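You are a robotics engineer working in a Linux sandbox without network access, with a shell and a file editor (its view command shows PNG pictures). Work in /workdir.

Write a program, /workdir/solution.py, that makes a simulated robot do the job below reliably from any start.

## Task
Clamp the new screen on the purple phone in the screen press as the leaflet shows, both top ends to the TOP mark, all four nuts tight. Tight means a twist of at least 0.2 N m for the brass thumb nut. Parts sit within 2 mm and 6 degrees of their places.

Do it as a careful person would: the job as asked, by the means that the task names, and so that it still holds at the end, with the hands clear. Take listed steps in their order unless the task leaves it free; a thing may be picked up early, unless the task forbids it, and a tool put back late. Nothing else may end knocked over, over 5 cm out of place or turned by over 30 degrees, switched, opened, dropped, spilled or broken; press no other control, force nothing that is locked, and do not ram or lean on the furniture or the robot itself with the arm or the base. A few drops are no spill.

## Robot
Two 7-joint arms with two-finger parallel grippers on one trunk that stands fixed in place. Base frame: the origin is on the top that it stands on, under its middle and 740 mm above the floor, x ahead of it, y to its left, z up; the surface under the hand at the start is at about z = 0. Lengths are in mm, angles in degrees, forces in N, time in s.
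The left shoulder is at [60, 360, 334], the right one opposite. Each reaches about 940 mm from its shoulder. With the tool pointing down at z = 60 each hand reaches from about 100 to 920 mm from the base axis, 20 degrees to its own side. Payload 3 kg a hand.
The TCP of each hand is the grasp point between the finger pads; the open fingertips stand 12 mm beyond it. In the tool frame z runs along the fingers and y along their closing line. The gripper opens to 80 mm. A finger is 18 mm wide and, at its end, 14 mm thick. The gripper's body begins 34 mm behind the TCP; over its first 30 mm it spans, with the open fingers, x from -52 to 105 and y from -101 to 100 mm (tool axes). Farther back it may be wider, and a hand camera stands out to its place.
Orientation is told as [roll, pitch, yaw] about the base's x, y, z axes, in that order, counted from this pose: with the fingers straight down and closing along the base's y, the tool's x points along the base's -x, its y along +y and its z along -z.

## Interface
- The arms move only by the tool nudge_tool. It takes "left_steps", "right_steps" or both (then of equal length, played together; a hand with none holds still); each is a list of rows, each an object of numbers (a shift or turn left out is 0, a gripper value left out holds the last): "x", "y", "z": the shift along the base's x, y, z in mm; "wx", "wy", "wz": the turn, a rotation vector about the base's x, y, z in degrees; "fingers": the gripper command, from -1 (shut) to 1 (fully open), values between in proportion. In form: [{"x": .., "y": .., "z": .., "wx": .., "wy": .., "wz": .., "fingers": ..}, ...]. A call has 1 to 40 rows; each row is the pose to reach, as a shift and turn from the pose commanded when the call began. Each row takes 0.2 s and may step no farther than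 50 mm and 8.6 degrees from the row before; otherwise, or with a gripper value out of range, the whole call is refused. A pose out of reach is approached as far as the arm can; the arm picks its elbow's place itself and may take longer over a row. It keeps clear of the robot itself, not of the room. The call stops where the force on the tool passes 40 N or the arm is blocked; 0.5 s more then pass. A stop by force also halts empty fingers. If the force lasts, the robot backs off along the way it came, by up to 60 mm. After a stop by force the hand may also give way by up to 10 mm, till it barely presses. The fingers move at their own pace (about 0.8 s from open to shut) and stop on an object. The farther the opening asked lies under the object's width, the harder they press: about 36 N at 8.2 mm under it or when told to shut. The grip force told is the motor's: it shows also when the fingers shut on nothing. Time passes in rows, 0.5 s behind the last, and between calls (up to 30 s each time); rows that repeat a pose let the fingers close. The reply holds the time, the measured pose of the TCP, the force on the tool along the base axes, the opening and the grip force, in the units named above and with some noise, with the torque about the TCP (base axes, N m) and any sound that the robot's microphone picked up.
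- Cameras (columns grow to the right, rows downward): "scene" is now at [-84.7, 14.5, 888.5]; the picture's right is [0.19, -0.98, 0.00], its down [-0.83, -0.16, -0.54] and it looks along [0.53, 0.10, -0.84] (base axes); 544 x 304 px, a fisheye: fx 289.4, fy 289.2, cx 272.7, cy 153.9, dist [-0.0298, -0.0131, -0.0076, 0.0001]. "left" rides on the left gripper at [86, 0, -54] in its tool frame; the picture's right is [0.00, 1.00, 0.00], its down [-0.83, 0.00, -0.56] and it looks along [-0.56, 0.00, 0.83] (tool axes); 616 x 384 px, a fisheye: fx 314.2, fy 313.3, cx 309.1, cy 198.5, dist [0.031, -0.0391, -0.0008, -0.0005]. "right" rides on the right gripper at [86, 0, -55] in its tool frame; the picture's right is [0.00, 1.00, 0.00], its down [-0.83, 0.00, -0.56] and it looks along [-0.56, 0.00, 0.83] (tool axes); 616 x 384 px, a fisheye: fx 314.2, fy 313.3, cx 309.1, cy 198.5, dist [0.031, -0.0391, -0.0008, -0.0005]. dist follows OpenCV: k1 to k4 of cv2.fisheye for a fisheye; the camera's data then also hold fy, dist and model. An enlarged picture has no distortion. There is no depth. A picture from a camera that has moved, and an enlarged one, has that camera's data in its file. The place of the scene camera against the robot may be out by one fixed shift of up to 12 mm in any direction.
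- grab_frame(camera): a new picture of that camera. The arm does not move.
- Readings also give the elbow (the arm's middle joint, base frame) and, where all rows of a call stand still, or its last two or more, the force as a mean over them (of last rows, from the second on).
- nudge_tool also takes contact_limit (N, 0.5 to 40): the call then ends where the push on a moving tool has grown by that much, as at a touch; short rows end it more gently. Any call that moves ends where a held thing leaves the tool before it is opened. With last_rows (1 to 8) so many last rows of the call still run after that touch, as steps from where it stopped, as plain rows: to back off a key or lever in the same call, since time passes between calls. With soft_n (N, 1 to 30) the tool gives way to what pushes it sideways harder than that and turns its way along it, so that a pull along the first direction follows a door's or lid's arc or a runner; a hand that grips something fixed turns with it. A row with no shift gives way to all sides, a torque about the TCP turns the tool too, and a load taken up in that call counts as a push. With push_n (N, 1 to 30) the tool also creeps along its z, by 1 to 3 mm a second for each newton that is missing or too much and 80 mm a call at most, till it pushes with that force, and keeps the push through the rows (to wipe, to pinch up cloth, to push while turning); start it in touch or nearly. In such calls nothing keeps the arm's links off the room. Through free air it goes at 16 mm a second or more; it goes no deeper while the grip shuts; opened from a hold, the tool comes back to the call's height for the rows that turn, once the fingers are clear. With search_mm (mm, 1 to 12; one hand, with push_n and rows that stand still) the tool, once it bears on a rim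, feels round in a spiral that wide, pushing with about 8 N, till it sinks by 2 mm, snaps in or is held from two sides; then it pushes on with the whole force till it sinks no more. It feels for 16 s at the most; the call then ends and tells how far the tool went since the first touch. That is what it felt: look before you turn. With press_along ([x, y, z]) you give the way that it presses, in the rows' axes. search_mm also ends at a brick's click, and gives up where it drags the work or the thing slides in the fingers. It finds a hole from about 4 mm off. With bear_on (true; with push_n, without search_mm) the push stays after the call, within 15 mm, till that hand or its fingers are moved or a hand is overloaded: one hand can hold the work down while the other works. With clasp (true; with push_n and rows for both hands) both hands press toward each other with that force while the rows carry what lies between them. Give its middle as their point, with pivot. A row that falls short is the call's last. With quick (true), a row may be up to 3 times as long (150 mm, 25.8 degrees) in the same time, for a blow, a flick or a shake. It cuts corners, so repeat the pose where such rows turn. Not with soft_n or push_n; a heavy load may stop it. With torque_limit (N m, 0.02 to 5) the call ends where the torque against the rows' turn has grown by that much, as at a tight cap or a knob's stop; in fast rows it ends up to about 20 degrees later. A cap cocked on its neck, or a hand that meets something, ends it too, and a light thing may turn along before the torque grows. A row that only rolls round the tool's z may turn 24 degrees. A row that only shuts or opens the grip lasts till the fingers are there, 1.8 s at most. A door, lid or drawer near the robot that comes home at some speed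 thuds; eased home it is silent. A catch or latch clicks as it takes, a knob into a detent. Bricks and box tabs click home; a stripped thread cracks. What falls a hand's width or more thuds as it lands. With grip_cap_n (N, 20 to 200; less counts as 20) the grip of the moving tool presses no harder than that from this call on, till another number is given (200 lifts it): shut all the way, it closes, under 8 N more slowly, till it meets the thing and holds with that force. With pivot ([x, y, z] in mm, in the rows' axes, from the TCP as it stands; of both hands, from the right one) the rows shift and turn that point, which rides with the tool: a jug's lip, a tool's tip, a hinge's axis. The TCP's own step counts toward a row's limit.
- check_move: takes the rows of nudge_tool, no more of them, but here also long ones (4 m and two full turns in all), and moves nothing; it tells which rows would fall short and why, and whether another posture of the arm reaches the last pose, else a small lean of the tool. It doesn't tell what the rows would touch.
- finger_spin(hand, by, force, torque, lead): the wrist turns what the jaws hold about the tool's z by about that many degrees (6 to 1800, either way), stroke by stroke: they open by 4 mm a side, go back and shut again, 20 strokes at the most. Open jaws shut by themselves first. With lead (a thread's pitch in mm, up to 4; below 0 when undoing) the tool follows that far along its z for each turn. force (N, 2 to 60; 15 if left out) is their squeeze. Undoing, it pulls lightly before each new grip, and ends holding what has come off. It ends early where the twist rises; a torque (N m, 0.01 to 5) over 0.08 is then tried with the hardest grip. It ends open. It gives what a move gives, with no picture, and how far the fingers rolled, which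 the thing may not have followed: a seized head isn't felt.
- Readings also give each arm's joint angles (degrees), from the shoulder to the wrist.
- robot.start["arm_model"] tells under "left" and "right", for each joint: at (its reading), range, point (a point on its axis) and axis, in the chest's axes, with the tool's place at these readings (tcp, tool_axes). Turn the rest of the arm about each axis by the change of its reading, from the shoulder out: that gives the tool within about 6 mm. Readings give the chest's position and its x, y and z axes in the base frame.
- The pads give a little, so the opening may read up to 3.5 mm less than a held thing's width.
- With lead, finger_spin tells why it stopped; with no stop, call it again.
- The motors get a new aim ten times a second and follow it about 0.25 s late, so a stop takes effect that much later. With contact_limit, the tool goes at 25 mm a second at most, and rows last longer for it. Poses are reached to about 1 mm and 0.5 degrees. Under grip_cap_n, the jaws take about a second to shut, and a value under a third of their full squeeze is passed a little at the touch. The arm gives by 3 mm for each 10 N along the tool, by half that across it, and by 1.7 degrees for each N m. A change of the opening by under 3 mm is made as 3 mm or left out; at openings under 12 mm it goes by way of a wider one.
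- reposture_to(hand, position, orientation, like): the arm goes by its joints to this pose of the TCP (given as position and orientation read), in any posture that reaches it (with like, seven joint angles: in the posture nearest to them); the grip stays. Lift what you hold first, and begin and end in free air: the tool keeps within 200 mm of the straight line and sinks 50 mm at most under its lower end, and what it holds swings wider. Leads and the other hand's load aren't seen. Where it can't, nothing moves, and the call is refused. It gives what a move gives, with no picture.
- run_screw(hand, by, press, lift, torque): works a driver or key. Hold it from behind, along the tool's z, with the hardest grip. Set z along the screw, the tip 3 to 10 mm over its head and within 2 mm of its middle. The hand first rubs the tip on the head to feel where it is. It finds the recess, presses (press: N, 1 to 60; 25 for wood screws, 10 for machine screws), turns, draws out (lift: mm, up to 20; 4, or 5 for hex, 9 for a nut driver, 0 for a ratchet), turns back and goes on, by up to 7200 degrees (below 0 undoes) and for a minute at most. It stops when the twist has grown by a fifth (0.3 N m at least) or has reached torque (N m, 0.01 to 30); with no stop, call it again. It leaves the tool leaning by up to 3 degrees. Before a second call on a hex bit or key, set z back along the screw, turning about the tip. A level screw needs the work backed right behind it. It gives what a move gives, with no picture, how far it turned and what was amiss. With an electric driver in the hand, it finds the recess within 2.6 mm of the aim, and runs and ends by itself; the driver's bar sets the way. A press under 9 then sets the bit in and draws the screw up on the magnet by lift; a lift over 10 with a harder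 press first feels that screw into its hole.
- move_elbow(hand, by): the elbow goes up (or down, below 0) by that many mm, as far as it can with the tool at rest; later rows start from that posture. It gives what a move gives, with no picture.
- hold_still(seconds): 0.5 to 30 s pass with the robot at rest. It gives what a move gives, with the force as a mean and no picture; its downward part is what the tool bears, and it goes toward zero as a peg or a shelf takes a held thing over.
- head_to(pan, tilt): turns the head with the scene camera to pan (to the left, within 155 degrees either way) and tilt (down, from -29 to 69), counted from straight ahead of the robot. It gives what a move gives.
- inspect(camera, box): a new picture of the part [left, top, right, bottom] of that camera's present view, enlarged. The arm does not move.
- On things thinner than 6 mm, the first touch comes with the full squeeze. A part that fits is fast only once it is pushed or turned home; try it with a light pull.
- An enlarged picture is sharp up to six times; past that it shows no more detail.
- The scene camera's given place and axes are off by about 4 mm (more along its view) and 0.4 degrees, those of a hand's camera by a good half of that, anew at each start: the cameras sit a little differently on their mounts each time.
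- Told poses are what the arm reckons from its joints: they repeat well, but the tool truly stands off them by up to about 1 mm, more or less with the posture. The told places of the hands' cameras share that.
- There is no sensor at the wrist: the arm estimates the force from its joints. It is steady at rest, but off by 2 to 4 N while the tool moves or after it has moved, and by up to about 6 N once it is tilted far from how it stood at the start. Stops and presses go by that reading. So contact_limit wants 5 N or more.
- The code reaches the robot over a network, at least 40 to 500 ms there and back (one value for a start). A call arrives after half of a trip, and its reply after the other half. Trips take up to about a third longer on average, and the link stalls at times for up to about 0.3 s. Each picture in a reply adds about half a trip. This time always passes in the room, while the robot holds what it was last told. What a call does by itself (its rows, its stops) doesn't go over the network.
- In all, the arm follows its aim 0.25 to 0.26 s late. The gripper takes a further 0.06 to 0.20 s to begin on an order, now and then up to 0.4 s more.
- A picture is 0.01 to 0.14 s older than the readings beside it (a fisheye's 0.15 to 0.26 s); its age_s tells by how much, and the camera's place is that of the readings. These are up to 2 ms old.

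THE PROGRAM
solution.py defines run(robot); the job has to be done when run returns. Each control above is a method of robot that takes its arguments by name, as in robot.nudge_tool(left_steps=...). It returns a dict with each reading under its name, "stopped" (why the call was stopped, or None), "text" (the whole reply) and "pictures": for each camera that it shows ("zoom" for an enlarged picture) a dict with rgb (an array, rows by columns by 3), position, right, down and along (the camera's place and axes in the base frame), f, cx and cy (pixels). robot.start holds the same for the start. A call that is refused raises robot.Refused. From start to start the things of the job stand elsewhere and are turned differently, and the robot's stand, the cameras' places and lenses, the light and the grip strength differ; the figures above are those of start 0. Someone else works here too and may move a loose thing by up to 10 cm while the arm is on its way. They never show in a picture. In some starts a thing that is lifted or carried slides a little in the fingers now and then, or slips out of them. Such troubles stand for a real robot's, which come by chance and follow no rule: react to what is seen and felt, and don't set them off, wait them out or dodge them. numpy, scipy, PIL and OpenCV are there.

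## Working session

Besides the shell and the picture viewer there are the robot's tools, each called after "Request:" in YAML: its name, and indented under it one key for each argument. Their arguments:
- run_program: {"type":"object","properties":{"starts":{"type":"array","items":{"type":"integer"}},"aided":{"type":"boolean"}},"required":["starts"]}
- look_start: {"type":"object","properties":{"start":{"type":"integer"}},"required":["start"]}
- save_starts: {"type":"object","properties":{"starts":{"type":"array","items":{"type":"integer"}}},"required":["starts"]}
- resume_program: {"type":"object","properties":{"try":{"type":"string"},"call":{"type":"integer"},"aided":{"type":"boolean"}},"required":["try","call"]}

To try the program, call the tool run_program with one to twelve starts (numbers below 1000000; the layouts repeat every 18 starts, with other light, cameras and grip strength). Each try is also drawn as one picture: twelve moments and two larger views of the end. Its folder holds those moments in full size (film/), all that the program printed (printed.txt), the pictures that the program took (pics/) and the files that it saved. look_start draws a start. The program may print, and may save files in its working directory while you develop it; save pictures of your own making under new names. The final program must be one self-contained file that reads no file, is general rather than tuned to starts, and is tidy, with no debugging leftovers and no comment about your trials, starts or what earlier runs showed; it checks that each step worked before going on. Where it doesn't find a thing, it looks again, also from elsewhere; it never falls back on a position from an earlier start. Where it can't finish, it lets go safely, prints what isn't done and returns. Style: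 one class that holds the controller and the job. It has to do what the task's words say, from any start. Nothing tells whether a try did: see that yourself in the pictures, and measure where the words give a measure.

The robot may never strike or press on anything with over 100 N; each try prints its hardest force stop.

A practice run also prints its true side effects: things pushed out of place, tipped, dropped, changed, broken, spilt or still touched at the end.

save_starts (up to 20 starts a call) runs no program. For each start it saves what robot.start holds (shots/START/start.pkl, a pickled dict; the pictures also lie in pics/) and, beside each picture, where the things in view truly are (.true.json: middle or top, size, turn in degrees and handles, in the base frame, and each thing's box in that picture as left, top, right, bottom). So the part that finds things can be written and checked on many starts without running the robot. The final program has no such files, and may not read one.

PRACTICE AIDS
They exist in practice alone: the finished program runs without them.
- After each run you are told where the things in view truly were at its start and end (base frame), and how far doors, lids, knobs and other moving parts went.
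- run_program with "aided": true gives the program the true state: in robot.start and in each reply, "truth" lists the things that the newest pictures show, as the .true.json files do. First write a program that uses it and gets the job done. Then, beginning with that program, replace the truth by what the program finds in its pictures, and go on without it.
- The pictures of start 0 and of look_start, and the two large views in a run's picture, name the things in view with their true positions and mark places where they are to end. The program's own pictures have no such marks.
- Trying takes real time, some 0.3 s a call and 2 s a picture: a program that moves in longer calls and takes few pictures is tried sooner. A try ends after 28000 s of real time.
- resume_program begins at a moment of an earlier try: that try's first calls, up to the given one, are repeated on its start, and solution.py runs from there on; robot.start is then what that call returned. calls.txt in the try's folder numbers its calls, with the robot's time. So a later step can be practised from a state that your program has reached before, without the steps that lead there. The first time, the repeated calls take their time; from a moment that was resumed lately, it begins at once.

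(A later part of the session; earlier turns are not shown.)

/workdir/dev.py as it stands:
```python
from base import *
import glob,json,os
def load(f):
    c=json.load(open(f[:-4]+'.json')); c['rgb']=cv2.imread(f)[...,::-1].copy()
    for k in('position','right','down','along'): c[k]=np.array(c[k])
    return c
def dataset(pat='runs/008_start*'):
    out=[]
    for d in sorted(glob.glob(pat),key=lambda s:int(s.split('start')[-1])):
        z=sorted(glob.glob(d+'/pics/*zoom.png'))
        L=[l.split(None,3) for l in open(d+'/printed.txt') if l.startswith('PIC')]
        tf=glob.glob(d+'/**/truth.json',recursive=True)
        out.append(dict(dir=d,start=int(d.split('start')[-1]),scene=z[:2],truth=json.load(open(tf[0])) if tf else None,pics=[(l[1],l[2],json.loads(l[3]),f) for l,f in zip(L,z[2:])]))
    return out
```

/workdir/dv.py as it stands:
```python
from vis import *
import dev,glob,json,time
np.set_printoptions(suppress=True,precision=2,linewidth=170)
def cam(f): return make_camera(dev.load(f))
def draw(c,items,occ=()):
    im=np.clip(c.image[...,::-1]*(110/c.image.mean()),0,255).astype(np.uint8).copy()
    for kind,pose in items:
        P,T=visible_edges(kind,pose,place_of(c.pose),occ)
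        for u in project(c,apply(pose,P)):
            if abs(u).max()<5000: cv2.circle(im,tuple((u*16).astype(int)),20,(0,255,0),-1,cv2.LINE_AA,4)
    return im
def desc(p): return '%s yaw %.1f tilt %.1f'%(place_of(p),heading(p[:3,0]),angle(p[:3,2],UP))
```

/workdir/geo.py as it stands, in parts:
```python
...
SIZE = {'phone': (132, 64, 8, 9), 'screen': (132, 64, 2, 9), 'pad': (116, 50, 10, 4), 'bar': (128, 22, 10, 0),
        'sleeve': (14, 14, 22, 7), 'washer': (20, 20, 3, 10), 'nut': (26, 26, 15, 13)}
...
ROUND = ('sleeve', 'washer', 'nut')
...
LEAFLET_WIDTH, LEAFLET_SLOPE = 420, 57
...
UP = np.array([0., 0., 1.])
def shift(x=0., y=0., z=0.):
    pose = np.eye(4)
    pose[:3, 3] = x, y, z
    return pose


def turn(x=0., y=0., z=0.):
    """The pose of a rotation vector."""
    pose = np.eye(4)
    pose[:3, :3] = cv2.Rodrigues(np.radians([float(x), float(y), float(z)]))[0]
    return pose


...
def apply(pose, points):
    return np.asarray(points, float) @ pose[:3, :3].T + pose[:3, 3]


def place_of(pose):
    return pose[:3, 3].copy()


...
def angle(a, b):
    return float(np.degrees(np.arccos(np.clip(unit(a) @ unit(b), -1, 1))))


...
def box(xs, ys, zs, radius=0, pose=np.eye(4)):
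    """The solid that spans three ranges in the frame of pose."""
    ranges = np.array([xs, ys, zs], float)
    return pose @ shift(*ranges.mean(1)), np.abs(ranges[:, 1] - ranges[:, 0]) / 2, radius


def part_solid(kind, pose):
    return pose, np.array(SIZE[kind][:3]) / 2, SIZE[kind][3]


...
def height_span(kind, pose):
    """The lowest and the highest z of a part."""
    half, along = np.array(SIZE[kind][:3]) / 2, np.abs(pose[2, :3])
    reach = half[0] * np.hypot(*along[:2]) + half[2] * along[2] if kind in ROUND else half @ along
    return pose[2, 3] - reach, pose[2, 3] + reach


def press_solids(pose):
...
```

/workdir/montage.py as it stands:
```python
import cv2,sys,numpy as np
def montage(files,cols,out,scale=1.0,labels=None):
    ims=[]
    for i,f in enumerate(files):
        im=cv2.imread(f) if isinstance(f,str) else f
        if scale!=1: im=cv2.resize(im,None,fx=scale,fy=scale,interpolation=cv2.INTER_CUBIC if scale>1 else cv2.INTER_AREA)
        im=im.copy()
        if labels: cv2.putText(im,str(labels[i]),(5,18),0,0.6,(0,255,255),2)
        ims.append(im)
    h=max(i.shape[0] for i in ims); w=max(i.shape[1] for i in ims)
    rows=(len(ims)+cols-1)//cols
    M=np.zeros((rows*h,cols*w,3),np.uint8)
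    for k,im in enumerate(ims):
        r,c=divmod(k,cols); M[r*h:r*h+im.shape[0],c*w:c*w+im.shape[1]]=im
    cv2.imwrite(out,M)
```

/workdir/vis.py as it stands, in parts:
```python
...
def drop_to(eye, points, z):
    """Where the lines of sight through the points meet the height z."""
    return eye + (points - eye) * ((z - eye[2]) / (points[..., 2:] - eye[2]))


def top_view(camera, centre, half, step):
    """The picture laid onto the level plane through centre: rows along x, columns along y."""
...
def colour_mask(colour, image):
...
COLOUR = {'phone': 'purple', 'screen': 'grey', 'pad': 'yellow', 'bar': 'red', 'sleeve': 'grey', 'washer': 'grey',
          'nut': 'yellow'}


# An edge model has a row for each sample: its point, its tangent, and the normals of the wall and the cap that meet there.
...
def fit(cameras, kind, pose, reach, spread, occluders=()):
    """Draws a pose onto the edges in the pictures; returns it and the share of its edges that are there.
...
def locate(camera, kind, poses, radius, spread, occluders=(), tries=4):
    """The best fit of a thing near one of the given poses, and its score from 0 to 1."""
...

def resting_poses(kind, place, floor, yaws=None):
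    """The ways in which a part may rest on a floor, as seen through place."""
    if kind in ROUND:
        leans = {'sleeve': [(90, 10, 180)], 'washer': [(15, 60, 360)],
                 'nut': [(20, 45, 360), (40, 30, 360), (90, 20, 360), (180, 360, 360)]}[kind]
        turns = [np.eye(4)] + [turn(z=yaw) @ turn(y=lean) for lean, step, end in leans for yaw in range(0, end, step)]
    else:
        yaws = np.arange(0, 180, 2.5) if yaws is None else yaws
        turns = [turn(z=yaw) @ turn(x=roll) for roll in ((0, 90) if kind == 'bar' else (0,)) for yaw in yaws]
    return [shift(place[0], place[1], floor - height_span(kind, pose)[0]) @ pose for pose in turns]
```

View /workdir/v/a.png

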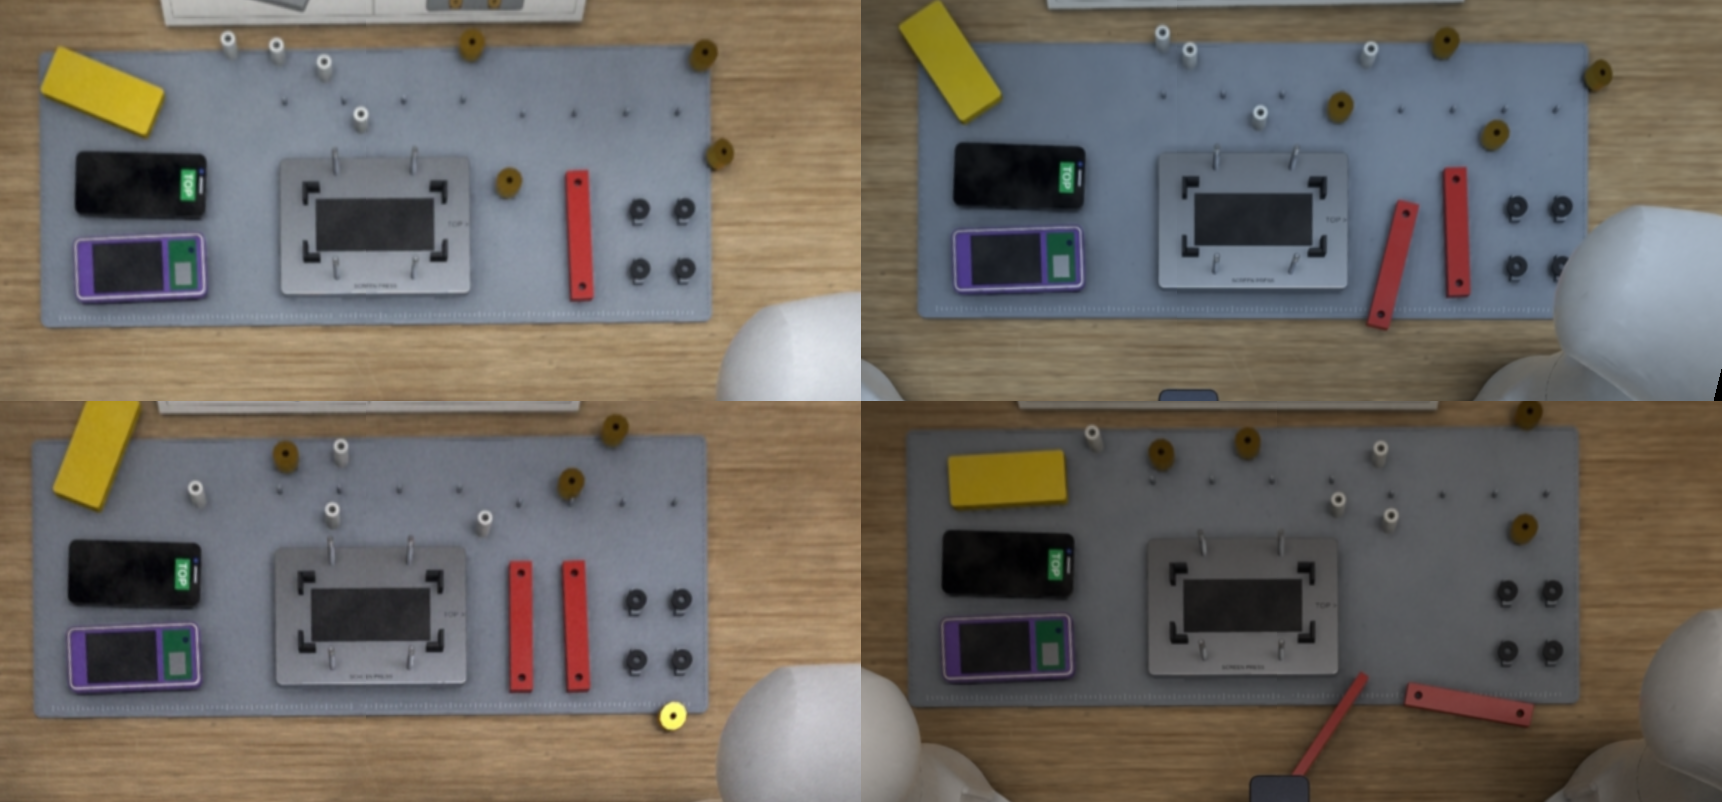

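```bash
cd /workdir && python - <<'E'
s=open('vis.py').read()
i=s.index('def resting_poses')
s=s[:i]+'''def resting_poses(kind, eye, place, floors, yaws=()):
    """The ways in which a part may rest on the floors, on the line of sight through place."""
    if kind in ROUND:
        leans = {'sleeve': [(90, 10, 180)], 'washer': [(15, 60, 360)],
                 'nut': [(20, 45, 360), (40, 30, 360), (90, 20, 360), (180, 360, 360)]}[kind]
        turns = [np.eye(4)] + [turn(z=yaw) @ turn(y=lean) for lean, step, end in leans for yaw in range(0, end, step)]
    else:
        turns = [turn(z=yaw) @ turn(x=roll) for roll in ((0, 90) if kind == 'bar' else (0,)) for yaw in yaws]
    return [shift(*drop_to(eye, place, floor - height_span(kind, pose)[0])) @ pose for floor in floors for pose in turns]


def patch_mask(kind, image, valid):
    """The cells of a top view that have the look of a kind of thing."""
    light, mask = image.mean(2), colour_mask(COLOUR.get(kind, 'grey'), image)
    usual = np.median(light[valid])
    if kind == 'sleeve':
        mask &= cv2.morphologyEx(light, cv2.MORPH_TOPHAT, np.ones((27, 27))) > 0.3 * usual
    elif kind in ('washer', 'screen', 'press'):
        mask = (light < 0.62 * usual) & (image.max(2) - image.min(2) < 0.25 * usual)
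        mask = cv2.morphologyEx(mask.astype(np.uint8), cv2.MORPH_OPEN, np.ones((3, 3) if kind == 'washer' else (11, 11)))
    return cv2.morphologyEx((mask & valid).astype(np.uint8), cv2.MORPH_CLOSE, np.ones((3, 3)))


def blank_out(mask, corner, eye, solid):
    """Clears the cells of a top view (1 mm each, the first at corner) that a solid covers."""
    pose, half, _ = solid
    outline = apply(pose, (half + 2) * list(itertools.product((-1, 1), repeat=3)))
    if outline[:, 2].max() < eye[2] - 10:
        cells = np.round(drop_to(eye, outline, corner[2]) - corner)[:, 1::-1].astype(np.int32)
        cv2.fillConvexPoly(mask, cv2.convexHull(cells), 0)


def detect(camera, kind, centre, half, spread, floors, occluders=()):
    """Every thing of a kind in a patch of the table, as (pose, score); floors tells what it may rest on at a place."""
    eye, found = place_of(camera.pose), []
    area = 6200 if kind == 'press' else SIZE[kind][0] * SIZE[kind][1]
    image, points, valid = top_view(camera, np.array([centre[0], centre[1], 14]), half, 1)
    if not valid.any():
        return found
    mask = patch_mask(kind, image, valid)
    for solid in occluders:
        blank_out(mask, points[0, 0], eye, solid)
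    for _ in range(15):
        _, labels, stats, _ = cv2.connectedComponentsWithStats(mask)
        sizes = stats[1:, cv2.CC_STAT_AREA] * (stats[1:, cv2.CC_STAT_AREA] < 4 * area)
        if sizes.max(initial=0) < 0.15 * area:
            break
        patch = labels == sizes.argmax() + 1
        middle, sides, yaw = cv2.minAreaRect(points[patch][:, :2].astype(np.float32))
        place = np.array([*middle, 14])
        yaws = yaw + 90 * (sides[1] > sides[0]) + np.arange(-5, 6, 2.5)
        if kind == 'press':
            poses, radius = [shift(*place) @ turn(z=yaw) for yaw in yaws], 10
        else:
            poses = resting_poses(kind, eye, place, floors(place), yaws)
            radius = 10 + abs(max(sides) - SIZE[kind][0]) / 2
        pose, score = locate(camera, kind, poses, radius, spread, occluders)
        if score < SEEN:
            mask[patch] = 0
            continue
        found.append((pose, score))
        for solid in press_solids(pose) if kind == 'press' else [part_solid(kind, pose)]:
            blank_out(mask, points[0, 0], eye, solid)
    return found
'''
s=s.replace("""          'nut': 'yellow'}
""","""          'nut': 'yellow'}
SEEN = 0.5  # the least score of a fit that counts
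""")
open('vis.py','w').write(s)
E
ls runs/008_start0/pics | head -12
cat > t6.py <<'E'
from dv import *
from montage import montage
import vis
vis.SEEN=0.35
K={'body':'phone'}
ims=[]
for d in dev.dataset():
    t0=time.time()
    cams=[cam(f) for f in d['scene']]; wide=cam(sorted(glob.glob(d['dir']+'/pics/*scene.png'))[-1])
    lf,s=locate(wide,'leaflet',[shift(500,0,0)@turn(z=a) for a in range(-9,10,3)],220,(20,20,1,.5,.5,5))
    lf2,s2=fit(cams,'leaflet',lf,4,(20,20,1,.5,.5,5))
    print(d['start'],'leaflet',desc(lf),'%.2f'%s,desc(lf2),'%.2f'%s2)
    occ=[box((0,8),(-210,210),(0,310),0,lf2@turn(y=90-LEAFLET_SLOPE))]
    items=[('leaflet',lf2)]
    for k in ('press','phone','screen','pad','bar','nut','sleeve','washer'):
        out=[]
        for c in cams:
            for p,s in detect(c,k,(280,0),(330,520),(10,10,3,4,4,5),lambda p:[10 if k in('phone','screen','washer') else 3],occ):
                out.append((p,s))
        out.sort(key=lambda r:-r[1]); keep=[]
        for p,s in out:
            if all(np.linalg.norm(place_of(p)-place_of(q))>12 for q,_ in keep): keep.append((p,s))
        print('  ',k,len(keep),' '.join('(%d,%d,%d t%d %.2f)'%(*place_of(p),angle(p[:3,2],UP),s) for p,s in keep))
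        for p,s in keep:
            if s>.5: items.append((k,p)); occ+=press_solids(p)[1:] if k=='press' else [part_solid(k,p)]
    print('   %.1fs'%(time.time()-t0))
    ims+=[draw(c,items) for c in cams]
montage(ims[:6],3,'v/a.png')
E
python t6.py
```

```text
000_left.json
000_left.png
000_right.json
000_right.png
000_scene.json
000_scene.png
007_scene.json
007_scene.png
008_zoom.json
008_zoom.png
009_zoom.json
009_zoom.png
0 leaflet [516.1   -5.76   0.24] yaw 0.3 tilt 0.1 0.94 [514.93  -8.12   0.92] yaw 0.6 tilt 0.3 0.93
   press 4 (306,-8,11 t0 0.80) (263,230,13 t3 0.48) (6,2,14 t1 0.38) (353,229,13 t3 0.35)
   phone 1 (262,224,13 t2 0.86)
   screen 4 (346,224,10 t3 0.95) (21,6,11 t0 0.74) (314,-16,10 t1 0.67) (18,-33,11 t0 0.42)
   pad 1 (440,262,7 t0 0.86)
   bar 2 (115,-17,6 t3 0.96) (297,-213,7 t1 0.94)
   nut 4 (374,-350,13 t21 0.87) (474,-335,10 t1 0.83) (349,-142,10 t178 0.76) (484,-105,10 t0 0.76)
   sleeve 4 (275,37,10 t90 0.72) (318,-292,10 t92 0.52) (257,-17,9 t89 0.51) (267,-284,9 t92 0.47)
   washer 7 (320,-271,13 t14 0.87) (321,-316,13 t14 0.86) (261,-316,13 t14 0.85) (261,-272,13 t14 0.85) (-13,450,13 t18 0.50) (56,-270,11 t0 0.46) (75,-289,13 t15 0.44)
   14.6s
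1 leaflet [484.23 -78.09   0.22] yaw 0.6 tilt 0.1 0.96 [482.67 -80.13   0.66] yaw 0.8 tilt 0.3 0.96
   press 2 (262,-76,9 t1 0.88) (223,166,14 t0 0.43)
   phone 1 (220,158,14 t3 0.87)
   screen 6 (304,156,10 t3 0.79) (269,-83,10 t1 0.72) (226,-48,11 t1 0.69) (269,-48,10 t0 0.63) (27,-16,11 t0 0.61) (47,440,10 t0 0.40)
   pad 1 (421,225,6 t2 0.92)
   bar 2 (250,-279,7 t1 0.95) (217,-216,7 t5 0.91)
   nut 4 (403,-417,14 t21 0.86) (374,-163,10 t177 0.75) (436,-267,10 t0 0.74) (346,-317,10 t177 0.72)
   sleeve 11 (361,-82,13 t0 0.86) (423,-12,13 t1 0.83) (439,13,14 t3 0.83) (3,27,10 t89 0.79) (-9,26,9 t89 0.70) (0,437,9 t87 0.68) (242,514,9 t93 0.67) (39,290,9 t87 0.59) (235,-140,13 t1 0.59) (348,210,10 t88 0.56) (5,304,9 t89 0.53)
   washer 3 (21,26,14 t14 0.55) (52,-283,13 t15 0.52) (569,433,13 t15 0.43)
   16.8s
2 leaflet [493.17  21.18   0.34] yaw 0.2 tilt 0.1 0.82 [492.6   22.94  -0.55] yaw 0.5 tilt 0.1 0.85
   press 3 (261,33,14 t0 0.90) (226,276,13 t1 0.43) (5,-1,13 t1 0.38)
   phone 1 (218,268,13 t3 0.79)
   screen 4 (303,268,10 t2 0.96) (26,-6,10 t0 0.76) (269,26,10 t0 0.67) (269,5,11 t1 0.57)
   pad 1 (419,330,7 t0 0.83)
   bar 2 (133,-185,7 t0 0.98) (252,-116,7 t3 0.94)
   nut 4 (366,-103,10 t177 0.78) (331,-270,10 t177 0.77) (391,-238,10 t177 0.75) (436,-76,14 t16 0.73)
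   sleeve 3 (175,13,10 t87 0.65) (230,-11,9 t91 0.60) (270,-251,10 t92 0.55)
   washer 9 (216,-231,13 t14 0.92) (217,-275,13 t14 0.91) (277,-275,13 t14 0.90) (277,-230,13 t14 0.88) (23,33,13 t15 0.61) (-14,34,11 t0 0.59) (-8,448,13 t16 0.46) (76,-294,14 t15 0.40) (66,-282,11 t0 0.38)
   14.4s
5 leaflet [488.62  89.73   0.33] yaw -2.1 tilt 0.1 0.83 [486.69  87.51   1.22] yaw -1.6 tilt 0.6 0.81
   press 4 (268,45,10 t0 0.85) (226,287,12 t2 0.46) (3,7,14 t2 0.40) (301,286,13 t1 0.39)
   phone 1 (224,278,13 t3 0.81)
   screen 4 (309,279,10 t2 0.95) (32,7,10 t0 0.75) (274,52,10 t1 0.69) (274,17,10 t0 0.62)
   pad 1 (396,280,7 t0 0.86)
   bar 2 (207,-161,7 t2 0.96) (236,-92,7 t3 0.92)
   nut 4 (424,-204,10 t1 0.82) (422,-91,10 t0 0.80) (335,-221,10 t0 0.77) (443,-40,14 t19 0.75)
   sleeve 2 (223,-1,9 t89 0.59) (218,38,9 t89 0.54)
   washer 9 (220,-261,13 t14 0.90) (220,-217,13 t14 0.90) (280,-217,13 t14 0.87) (280,-261,13 t14 0.86) (28,46,13 t15 0.66) (-13,43,11 t0 0.65) (-3,49,11 t0 0.62) (-1,457,14 t14 0.55) (82,-281,14 t14 0.38)
   14.0s
10 leaflet [526.97  -1.6    0.32] yaw 0.4 tilt 0.1 0.87 [527.65  -1.67   0.48] yaw 0.3 tilt 0.2 0.77
   press 5 (317,-4,13 t1 0.85) (273,234,14 t1 0.45) (0,16,13 t3 0.43) (350,235,13 t2 0.40) (-6,4,13 t0 0.40)
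   phone 1 (273,229,13 t3 0.80)
   screen 4 (357,230,10 t3 0.95) (324,-12,10 t1 0.69) (33,12,11 t0 0.47) (7,-26,11 t0 0.40)
   pad 1 (486,267,7 t0 0.84)
   bar 2 (307,-209,7 t0 0.94) (307,-155,7 t4 0.90)
   nut 4 (215,-305,14 t22 0.85) (446,-202,14 t20 0.79) (500,-247,10 t0 0.79) (475,79,10 t177 0.79)
   sleeve 5 (300,42,10 t88 0.70) (284,41,10 t89 0.70) (297,77,10 t89 0.62) (271,-274,9 t89 0.61) (325,-289,9 t93 0.60)
   washer 3 (-7,-32,14 t14 0.63) (21,-31,14 t14 0.56) (65,-266,14 t15 0.46)
   13.9s
11 leaflet [481.51  50.55   0.29] yaw -0.1 tilt 0.1 0.91 [479.9   48.37   1.17] yaw 0.0 tilt 0.4 0.83
   press 3 (276,33,13 t0 0.84) (233,274,13 t2 0.40) (310,272,13 t0 0.36)
   phone 1 (233,266,13 t3 0.82)
   screen 4 (317,267,10 t2 0.94) (283,40,11 t1 0.67) (284,26,10 t1 0.65) (42,-7,11 t0 0.59)
   pad 1 (404,268,7 t0 0.84)
   bar 2 (179,-191,6 t3 0.94) (149,-48,13 t84 0.82)
   nut 4 (426,114,10 t0 0.80) (466,-250,10 t0 0.79) (437,28,10 t0 0.77) (351,-245,16 t37 0.75)
   sleeve 3 (254,-49,10 t90 0.69) (244,-12,9 t90 0.64) (231,-13,9 t89 0.55)
   washer 7 (290,-273,13 t14 0.90) (290,-229,13 t14 0.88) (230,-273,13 t14 0.87) (231,-229,13 t14 0.87) (-6,29,11 t0 0.64) (4,36,14 t14 0.56) (34,34,14 t14 0.55)
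   16.3s
13 leaflet [537.28   6.01   0.22] yaw 0.3 tilt 0.1 0.95 [535.16   3.67   0.79] yaw 0.6 tilt 0.2 0.95
   press 4 (320,-6,11 t0 0.84) (280,234,14 t1 0.47) (367,233,13 t3 0.42) (3,17,14 t0 0.41)
   phone 1 (278,229,13 t2 0.84)
   screen 4 (362,227,10 t3 0.89) (326,-13,10 t1 0.66) (29,-21,11 t0 0.45) (13,-20,10 t0 0.39)
   pad 1 (465,230,7 t0 0.89)
   bar 2 (178,-84,7 t3 0.98) (302,-169,7 t3 0.94)
   nut 4 (423,-346,13 t20 0.89) (430,-206,10 t1 0.85) (486,-255,9 t1 0.84) (422,13,10 t0 0.82)
   sleeve 2 (9,48,9 t88 0.83) (270,-10,9 t88 0.55)
   washer 4 (32,46,13 t15 0.67) (26,-29,14 t14 0.58) (66,-261,13 t15 0.46) (81,-280,14 t15 0.44)
   13.1s
14 leaflet [482.75  18.41   0.23] yaw -0.3 tilt 0.1 0.95 [481.79  16.32   0.87] yaw -0.2 tilt 0.3 0.91
   press 3 (270,32,12 t1 0.85) (230,267,14 t0 0.44) (7,-2,14 t1 0.35)
   phone 1 (227,262,13 t2 0.87)
   screen 4 (312,264,10 t2 0.83) (36,-1,10 t0 0.75) (277,39,10 t0 0.67) (277,24,10 t1 0.64)
   pad 1 (444,317,7 t0 0.83)
   bar 2 (259,-117,7 t3 0.94) (259,-171,7 t2 0.92)
   nut 4 (183,-250,9 t1 0.84) (416,-157,10 t1 0.81) (385,-117,10 t179 0.78) (325,-242,10 t177 0.77)
   sleeve 3 (281,-231,9 t87 0.74) (240,-50,10 t90 0.57) (246,-14,10 t89 0.53)
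   washer 1 (29,-462,14 t14 0.45)
   13.9s
15 leaflet [520.24  -3.13   0.16] yaw 1.0 tilt 0.1 0.97 [519.64  -5.39   0.44] yaw 1.1 tilt 0.2 0.97
   press 4 (301,-16,11 t0 0.81) (-10,-9,13 t1 0.52) (261,224,13 t2 0.49) (348,221,13 t1 0.42)
   phone 1 (259,218,13 t2 0.87)
   screen 5 (342,217,10 t3 0.96) (308,-23,10 t1 0.69) (46,-36,11 t2 0.47) (12,-38,11 t0 0.45) (43,478,10 t0 0.40)
   pad 1 (452,305,7 t1 0.83)
   bar 2 (199,-10,6 t2 0.96) (289,-165,7 t1 0.91)
   nut 4 (382,-214,10 t1 0.81) (475,-302,9 t1 0.81) (463,-105,10 t0 0.79) (426,-350,10 t1 0.76)
   sleeve 4 (-8,38,9 t89 0.84) (-9,-39,10 t90 0.83) (284,31,9 t88 0.65) (271,66,10 t90 0.64)
   washer 2 (-13,448,13 t17 0.49) (4,-3,14 t14 0.46)
   20.2s
16 leaflet [530.32  27.89   0.3 ] yaw 2.4 tilt 0.1 0.89 [528.74  26.56   1.03] yaw 2.6 tilt 0.2 0.80
   press 4 (312,38,13 t1 0.87) (271,280,12 t1 0.43) (5,4,14 t0 0.38) (347,276,13 t1 0.38)
   phone 1 (270,273,13 t1 0.80)
   screen 4 (355,271,10 t3 0.95) (26,5,10 t0 0.79) (319,44,10 t1 0.68) (319,9,10 t1 0.58)
   pad 1 (442,272,7 t0 0.90)
   bar 2 (252,-115,7 t3 0.94) (301,-166,7 t0 0.93)
   nut 4 (421,-307,17 t39 0.83) (370,-113,10 t177 0.79) (474,-180,14 t19 0.76) (375,-216,10 t177 0.76)
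   sleeve 2 (280,-7,9 t90 0.72) (283,120,9 t89 0.55)
   washer 2 (46,-273,13 t15 0.65) (-4,452,13 t17 0.44)
   16.5s
```

```bash
cd /workdir && cat > t7.py <<'E'
from dv import *
from montage import montage
D=dev.dataset(); ims=[]
for d in (D[0],D[1],D[4],D[7]):
    c=cam(d['scene'][1])
    im,P,v=top_view(c,np.array([330,-150,14]),(200,260),1)
    m1=patch_mask('sleeve',im,v); m2=patch_mask('washer',im,v)
    L=im.mean(2); print(np.median(L[v]))
    a=np.clip(im[...,::-1],0,255).astype(np.uint8); b=a.copy(); b[m1>0]=(0,255,0); b[m2>0]=(255,0,255)
    ims+=[b[::-1,::-1]]
montage(ims,2,'v/a.png',1.3)
E
python t7.py
```

```text
132.28117
111.60099
117.932976
138.5589
```

View /workdir/v/a.png

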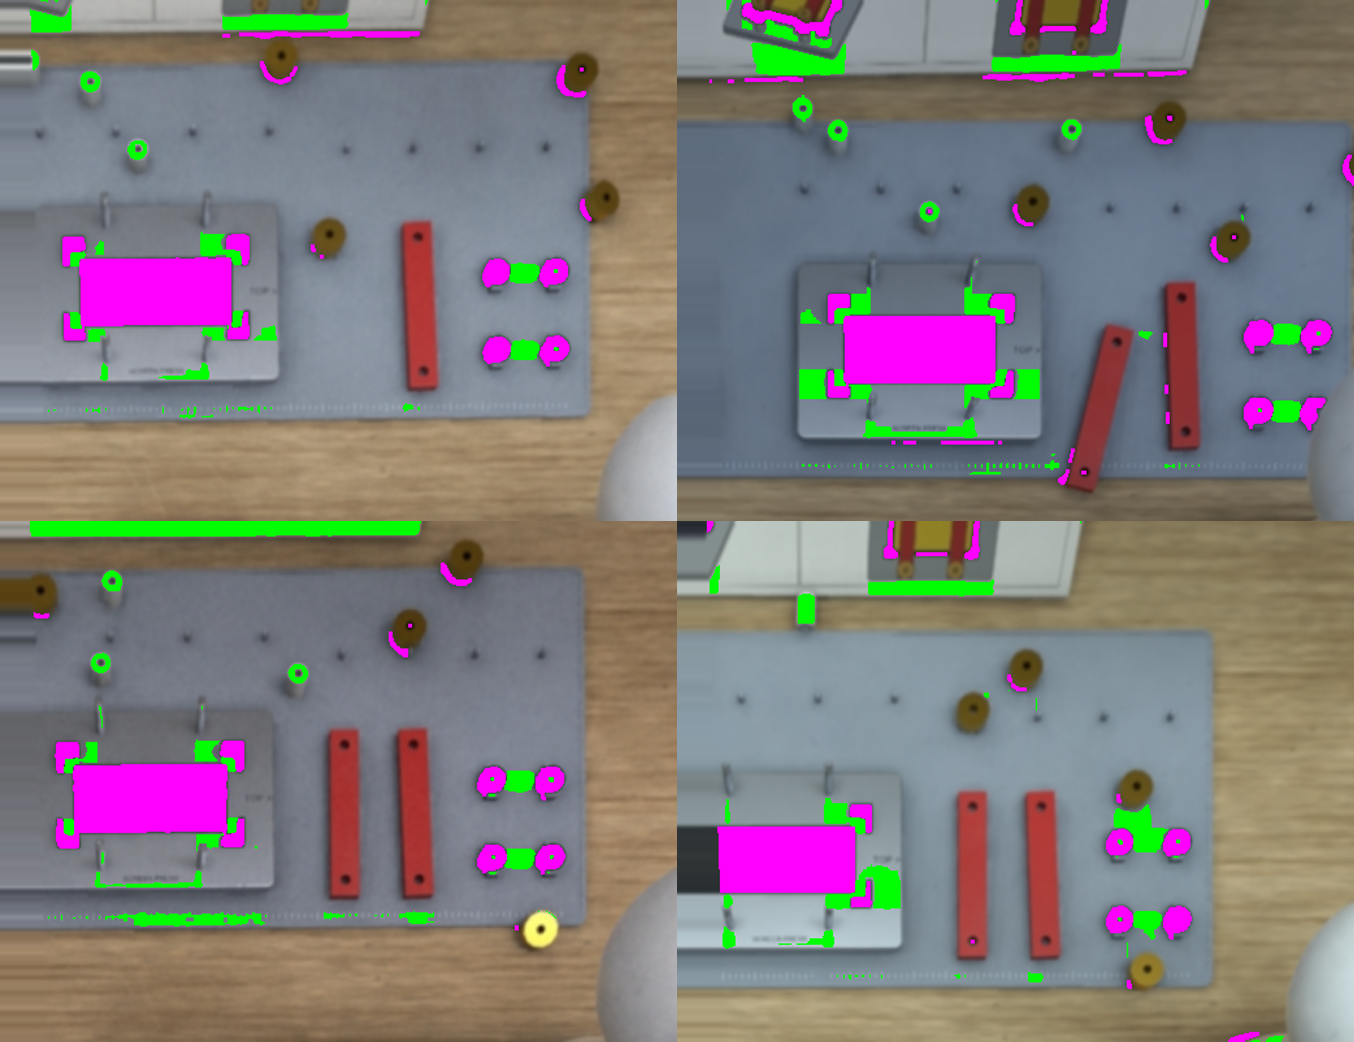

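```bash
cd /workdir && python - <<'E'
s=open('vis.py').read()
a=s.index('def patch_mask'); b=s.index('def blank_out')
s=s[:a]+'''def patch_mask(kind, image, valid):
    """The cells of a top view that have the look of a kind of thing."""
    light, mask = image.mean(2), colour_mask(COLOUR.get(kind, 'grey'), image)
    usual = np.median(light[valid])
    if kind == 'sleeve':
        mask &= light > 1.25 * np.maximum(cv2.medianBlur(light.astype(np.uint8), 51), 0.8 * usual)
    elif kind in ('washer', 'screen', 'press'):
        mask = (light < 0.62 * usual) & (image.max(2) - image.min(2) < 0.25 * usual)
        mask = cv2.morphologyEx(mask.astype(np.uint8), cv2.MORPH_OPEN, np.ones((4, 4) if kind == 'washer' else (11, 11)))
    return cv2.morphologyEx((mask & valid).astype(np.uint8), cv2.MORPH_CLOSE, np.ones((3, 3)))


'''+s[b:]
open('vis.py','w').write(s)
s=open('geo.py').read()
s+='''

def robot_solids():
    """The post that carries the head, and the feet of the two arms."""
    return [box((-52, 52), (-52, 52), (0, 55), 52), box((-95, 78), (-33, 33), (75, 125)), box((-95, 35), (-38, 38), (0, 700)),
            *[box((-75, 145), (y - 95, y + 95), (0, 150), 60) for y in (-360, 360)],
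            *[box((-20, 140), (y - 80, y + 80), (0, 420), 80) for y in (-360, 360)]]


def leaflet_solid(pose):
    return box((0, 8), (-LEAFLET_WIDTH / 2, LEAFLET_WIDTH / 2), (0, 315), 0, pose @ turn(y=90 - LEAFLET_SLOPE))
'''
open('geo.py','w').write(s)
s=open('t6.py').read()
s=s.replace("occ=[box((0,8),(-210,210),(0,310),0,lf2@turn(y=90-LEAFLET_SLOPE))]","occ=[leaflet_solid(lf2),*robot_solids()[:2],*robot_solids()[3:5]]")
s=s.replace("press_solids(p)[1:] if","press_solids(p) if")
open('t6.py','w').write(s)
E
python t6.py | grep -v -E "phone|pad|bar"
```

```text
0 leaflet [516.1   -5.76   0.24] yaw 0.3 tilt 0.1 0.94 [514.93  -8.12   0.92] yaw 0.6 tilt 0.3 0.93
   press 3 (306,-8,11 t0 0.80) (263,230,13 t3 0.48) (353,229,13 t3 0.35)
   screen 1 (346,224,10 t3 0.95)
   nut 4 (374,-350,13 t21 0.87) (474,-335,10 t1 0.83) (349,-142,10 t178 0.76) (484,-105,10 t0 0.76)
   sleeve 4 (460,40,14 t1 0.85) (409,4,13 t0 0.84) (483,135,14 t3 0.83) (485,92,10 t89 0.81)
   washer 4 (320,-271,13 t14 0.87) (321,-316,13 t14 0.86) (261,-316,13 t14 0.85) (261,-272,13 t14 0.85)
   6.0s
1 leaflet [484.23 -78.09   0.22] yaw 0.6 tilt 0.1 0.96 [482.67 -80.13   0.66] yaw 0.8 tilt 0.3 0.96
   press 2 (262,-76,9 t1 0.88) (223,166,14 t0 0.43)
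   screen 1 (304,156,10 t3 0.79)
   nut 4 (403,-417,14 t21 0.86) (374,-163,10 t177 0.75) (436,-267,10 t0 0.74) (346,-317,10 t177 0.72)
   sleeve 6 (424,-190,13 t1 0.87) (361,-82,13 t0 0.86) (423,-13,14 t1 0.83) (440,13,13 t1 0.83) (58,260,10 t87 0.68) (35,265,9 t88 0.65)
   washer 7 (214,-337,13 t14 0.85) (274,-338,11 t0 0.84) (275,-383,11 t0 0.81) (209,-378,14 t15 0.65) (568,434,14 t15 0.46) (371,510,14 t14 0.45) (589,440,11 t0 0.36)
   7.4s
2 leaflet [493.17  21.18   0.34] yaw 0.2 tilt 0.1 0.82 [492.6   22.94  -0.55] yaw 0.5 tilt 0.1 0.85
   press 2 (261,33,14 t0 0.90) (218,273,14 t1 0.41)
   screen 1 (303,268,10 t2 0.96)
   nut 4 (366,-103,10 t177 0.78) (331,-270,10 t177 0.77) (391,-238,10 t177 0.75) (436,-76,14 t16 0.73)
   sleeve 5 (380,77,14 t0 0.86) (388,22,14 t1 0.85) (438,154,14 t3 0.80) (462,249,9 t88 0.79) (503,-182,10 t92 0.64)
   washer 4 (216,-231,13 t14 0.92) (217,-275,13 t14 0.91) (276,-230,13 t14 0.90) (277,-275,13 t14 0.90)
   6.1s
5 leaflet [488.62  89.73   0.33] yaw -2.1 tilt 0.1 0.83 [486.69  87.51   1.22] yaw -1.6 tilt 0.6 0.81
   press 3 (268,45,10 t0 0.85) (226,287,12 t2 0.45) (301,286,13 t1 0.39)
   screen 1 (309,279,10 t2 0.95)
   nut 4 (424,-204,10 t1 0.82) (422,-91,10 t0 0.80) (335,-221,10 t0 0.77) (443,-40,14 t19 0.75)
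   sleeve 7 (363,76,14 t0 0.86) (364,-123,13 t1 0.85) (374,155,13 t1 0.84) (64,-264,9 t92 0.83) (461,237,10 t91 0.78) (177,-117,10 t91 0.68) (348,257,9 t92 0.46)
   washer 4 (220,-261,13 t14 0.90) (220,-217,13 t14 0.90) (280,-217,13 t14 0.89) (280,-261,13 t14 0.86)
   7.2s
10 leaflet [526.97  -1.6    0.32] yaw 0.4 tilt 0.1 0.87 [527.65  -1.67   0.48] yaw 0.3 tilt 0.2 0.77
   press 3 (317,-4,13 t1 0.85) (273,234,14 t1 0.45) (350,235,13 t2 0.40)
   screen 1 (357,230,10 t3 0.95)
   nut 4 (215,-305,14 t22 0.85) (446,-202,14 t20 0.79) (500,-247,10 t0 0.79) (475,79,10 t177 0.79)
   sleeve 4 (414,32,13 t0 0.88) (476,24,13 t2 0.87) (435,167,13 t1 0.86) (406,-117,13 t0 0.85)
   washer 4 (331,-313,13 t14 0.86) (331,-268,13 t14 0.85) (272,-269,11 t0 0.85) (272,-314,11 t0 0.85)
   5.6s
11 leaflet [481.51  50.55   0.29] yaw -0.1 tilt 0.1 0.91 [479.9   48.37   1.17] yaw 0.0 tilt 0.4 0.83
   press 3 (276,33,13 t0 0.84) (233,274,13 t2 0.39) (310,272,13 t0 0.36)
   screen 1 (317,267,10 t2 0.94)
   nut 4 (426,114,10 t0 0.80) (466,-250,10 t0 0.79) (437,28,10 t0 0.77) (351,-245,16 t37 0.75)
   sleeve 8 (425,-102,13 t0 0.88) (441,181,13 t1 0.85) (375,-60,13 t0 0.83) (360,-112,13 t0 0.83) (189,386,9 t87 0.61) (341,225,10 t89 0.60) (360,262,10 t87 0.47) (360,249,10 t92 0.46)
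   washer 5 (290,-273,13 t14 0.90) (230,-229,13 t14 0.89) (290,-229,13 t14 0.88) (230,-273,13 t14 0.87) (98,15,14 t14 0.67)
   7.0s
13 leaflet [537.28   6.01   0.22] yaw 0.3 tilt 0.1 0.95 [535.16   3.67   0.79] yaw 0.6 tilt 0.2 0.95
   press 3 (320,-6,11 t0 0.84) (280,234,14 t1 0.47) (367,233,13 t3 0.42)
   screen 1 (362,227,10 t3 0.89)
   nut 4 (423,-346,13 t20 0.89) (430,-206,10 t1 0.85) (486,-255,9 t1 0.84) (422,13,10 t0 0.82)
   sleeve 5 (497,-131,13 t0 0.88) (446,-52,13 t1 0.86) (355,122,13 t0 0.86) (514,-10,9 t89 0.81) (64,-263,9 t92 0.73)
   washer 5 (329,-267,13 t14 0.88) (270,-267,13 t14 0.88) (269,-311,13 t14 0.86) (330,-312,11 t0 0.84) (51,-262,14 t15 0.53)
   8.2s
14 leaflet [482.75  18.41   0.23] yaw -0.3 tilt 0.1 0.95 [481.79  16.32   0.87] yaw -0.2 tilt 0.3 0.91
   press 2 (270,32,12 t1 0.85) (230,267,14 t0 0.44)
   screen 1 (312,264,10 t2 0.83)
   nut 4 (183,-250,9 t1 0.84) (416,-157,10 t1 0.81) (385,-117,10 t179 0.78) (325,-242,10 t177 0.77)
   sleeve 4 (387,123,13 t1 0.83) (433,111,13 t0 0.82) (450,219,13 t1 0.81) (461,11,9 t89 0.78)
   washer 4 (223,-230,13 t14 0.90) (283,-230,13 t14 0.89) (283,-274,13 t14 0.89) (223,-274,13 t14 0.89)
   5.9s
15 leaflet [520.24  -3.13   0.16] yaw 1.0 tilt 0.1 0.97 [519.64  -5.39   0.44] yaw 1.1 tilt 0.2 0.97
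   press 3 (301,-16,11 t0 0.81) (261,224,13 t2 0.49) (348,221,13 t1 0.42)
   screen 1 (342,217,10 t3 0.96)
   nut 4 (382,-214,10 t1 0.81) (475,-302,9 t1 0.81) (463,-105,10 t0 0.79) (426,-350,10 t1 0.76)
   sleeve 4 (453,-145,13 t0 0.85) (320,111,13 t0 0.84) (448,-178,13 t1 0.82) (418,179,13 t1 0.79)
   washer 4 (253,-277,13 t14 0.87) (312,-277,13 t14 0.85) (312,-321,13 t14 0.85) (252,-321,14 t15 0.84)
   5.3s
16 leaflet [530.32  27.89   0.3 ] yaw 2.4 tilt 0.1 0.89 [528.74  26.56   1.03] yaw 2.6 tilt 0.2 0.80
   press 3 (312,38,13 t1 0.87) (271,280,12 t1 0.43) (347,276,13 t1 0.38)
   screen 1 (355,271,10 t3 0.95)
   nut 4 (421,-307,17 t39 0.83) (370,-113,10 t177 0.79) (474,-180,14 t19 0.76) (375,-216,10 t177 0.76)
   sleeve 4 (411,-43,13 t0 0.87) (407,-140,13 t0 0.87) (478,-57,13 t2 0.85) (422,174,13 t2 0.83)
   washer 4 (265,-270,11 t0 0.91) (264,-225,13 t14 0.89) (323,-270,13 t14 0.88) (324,-225,13 t14 0.86)
   5.2s
```

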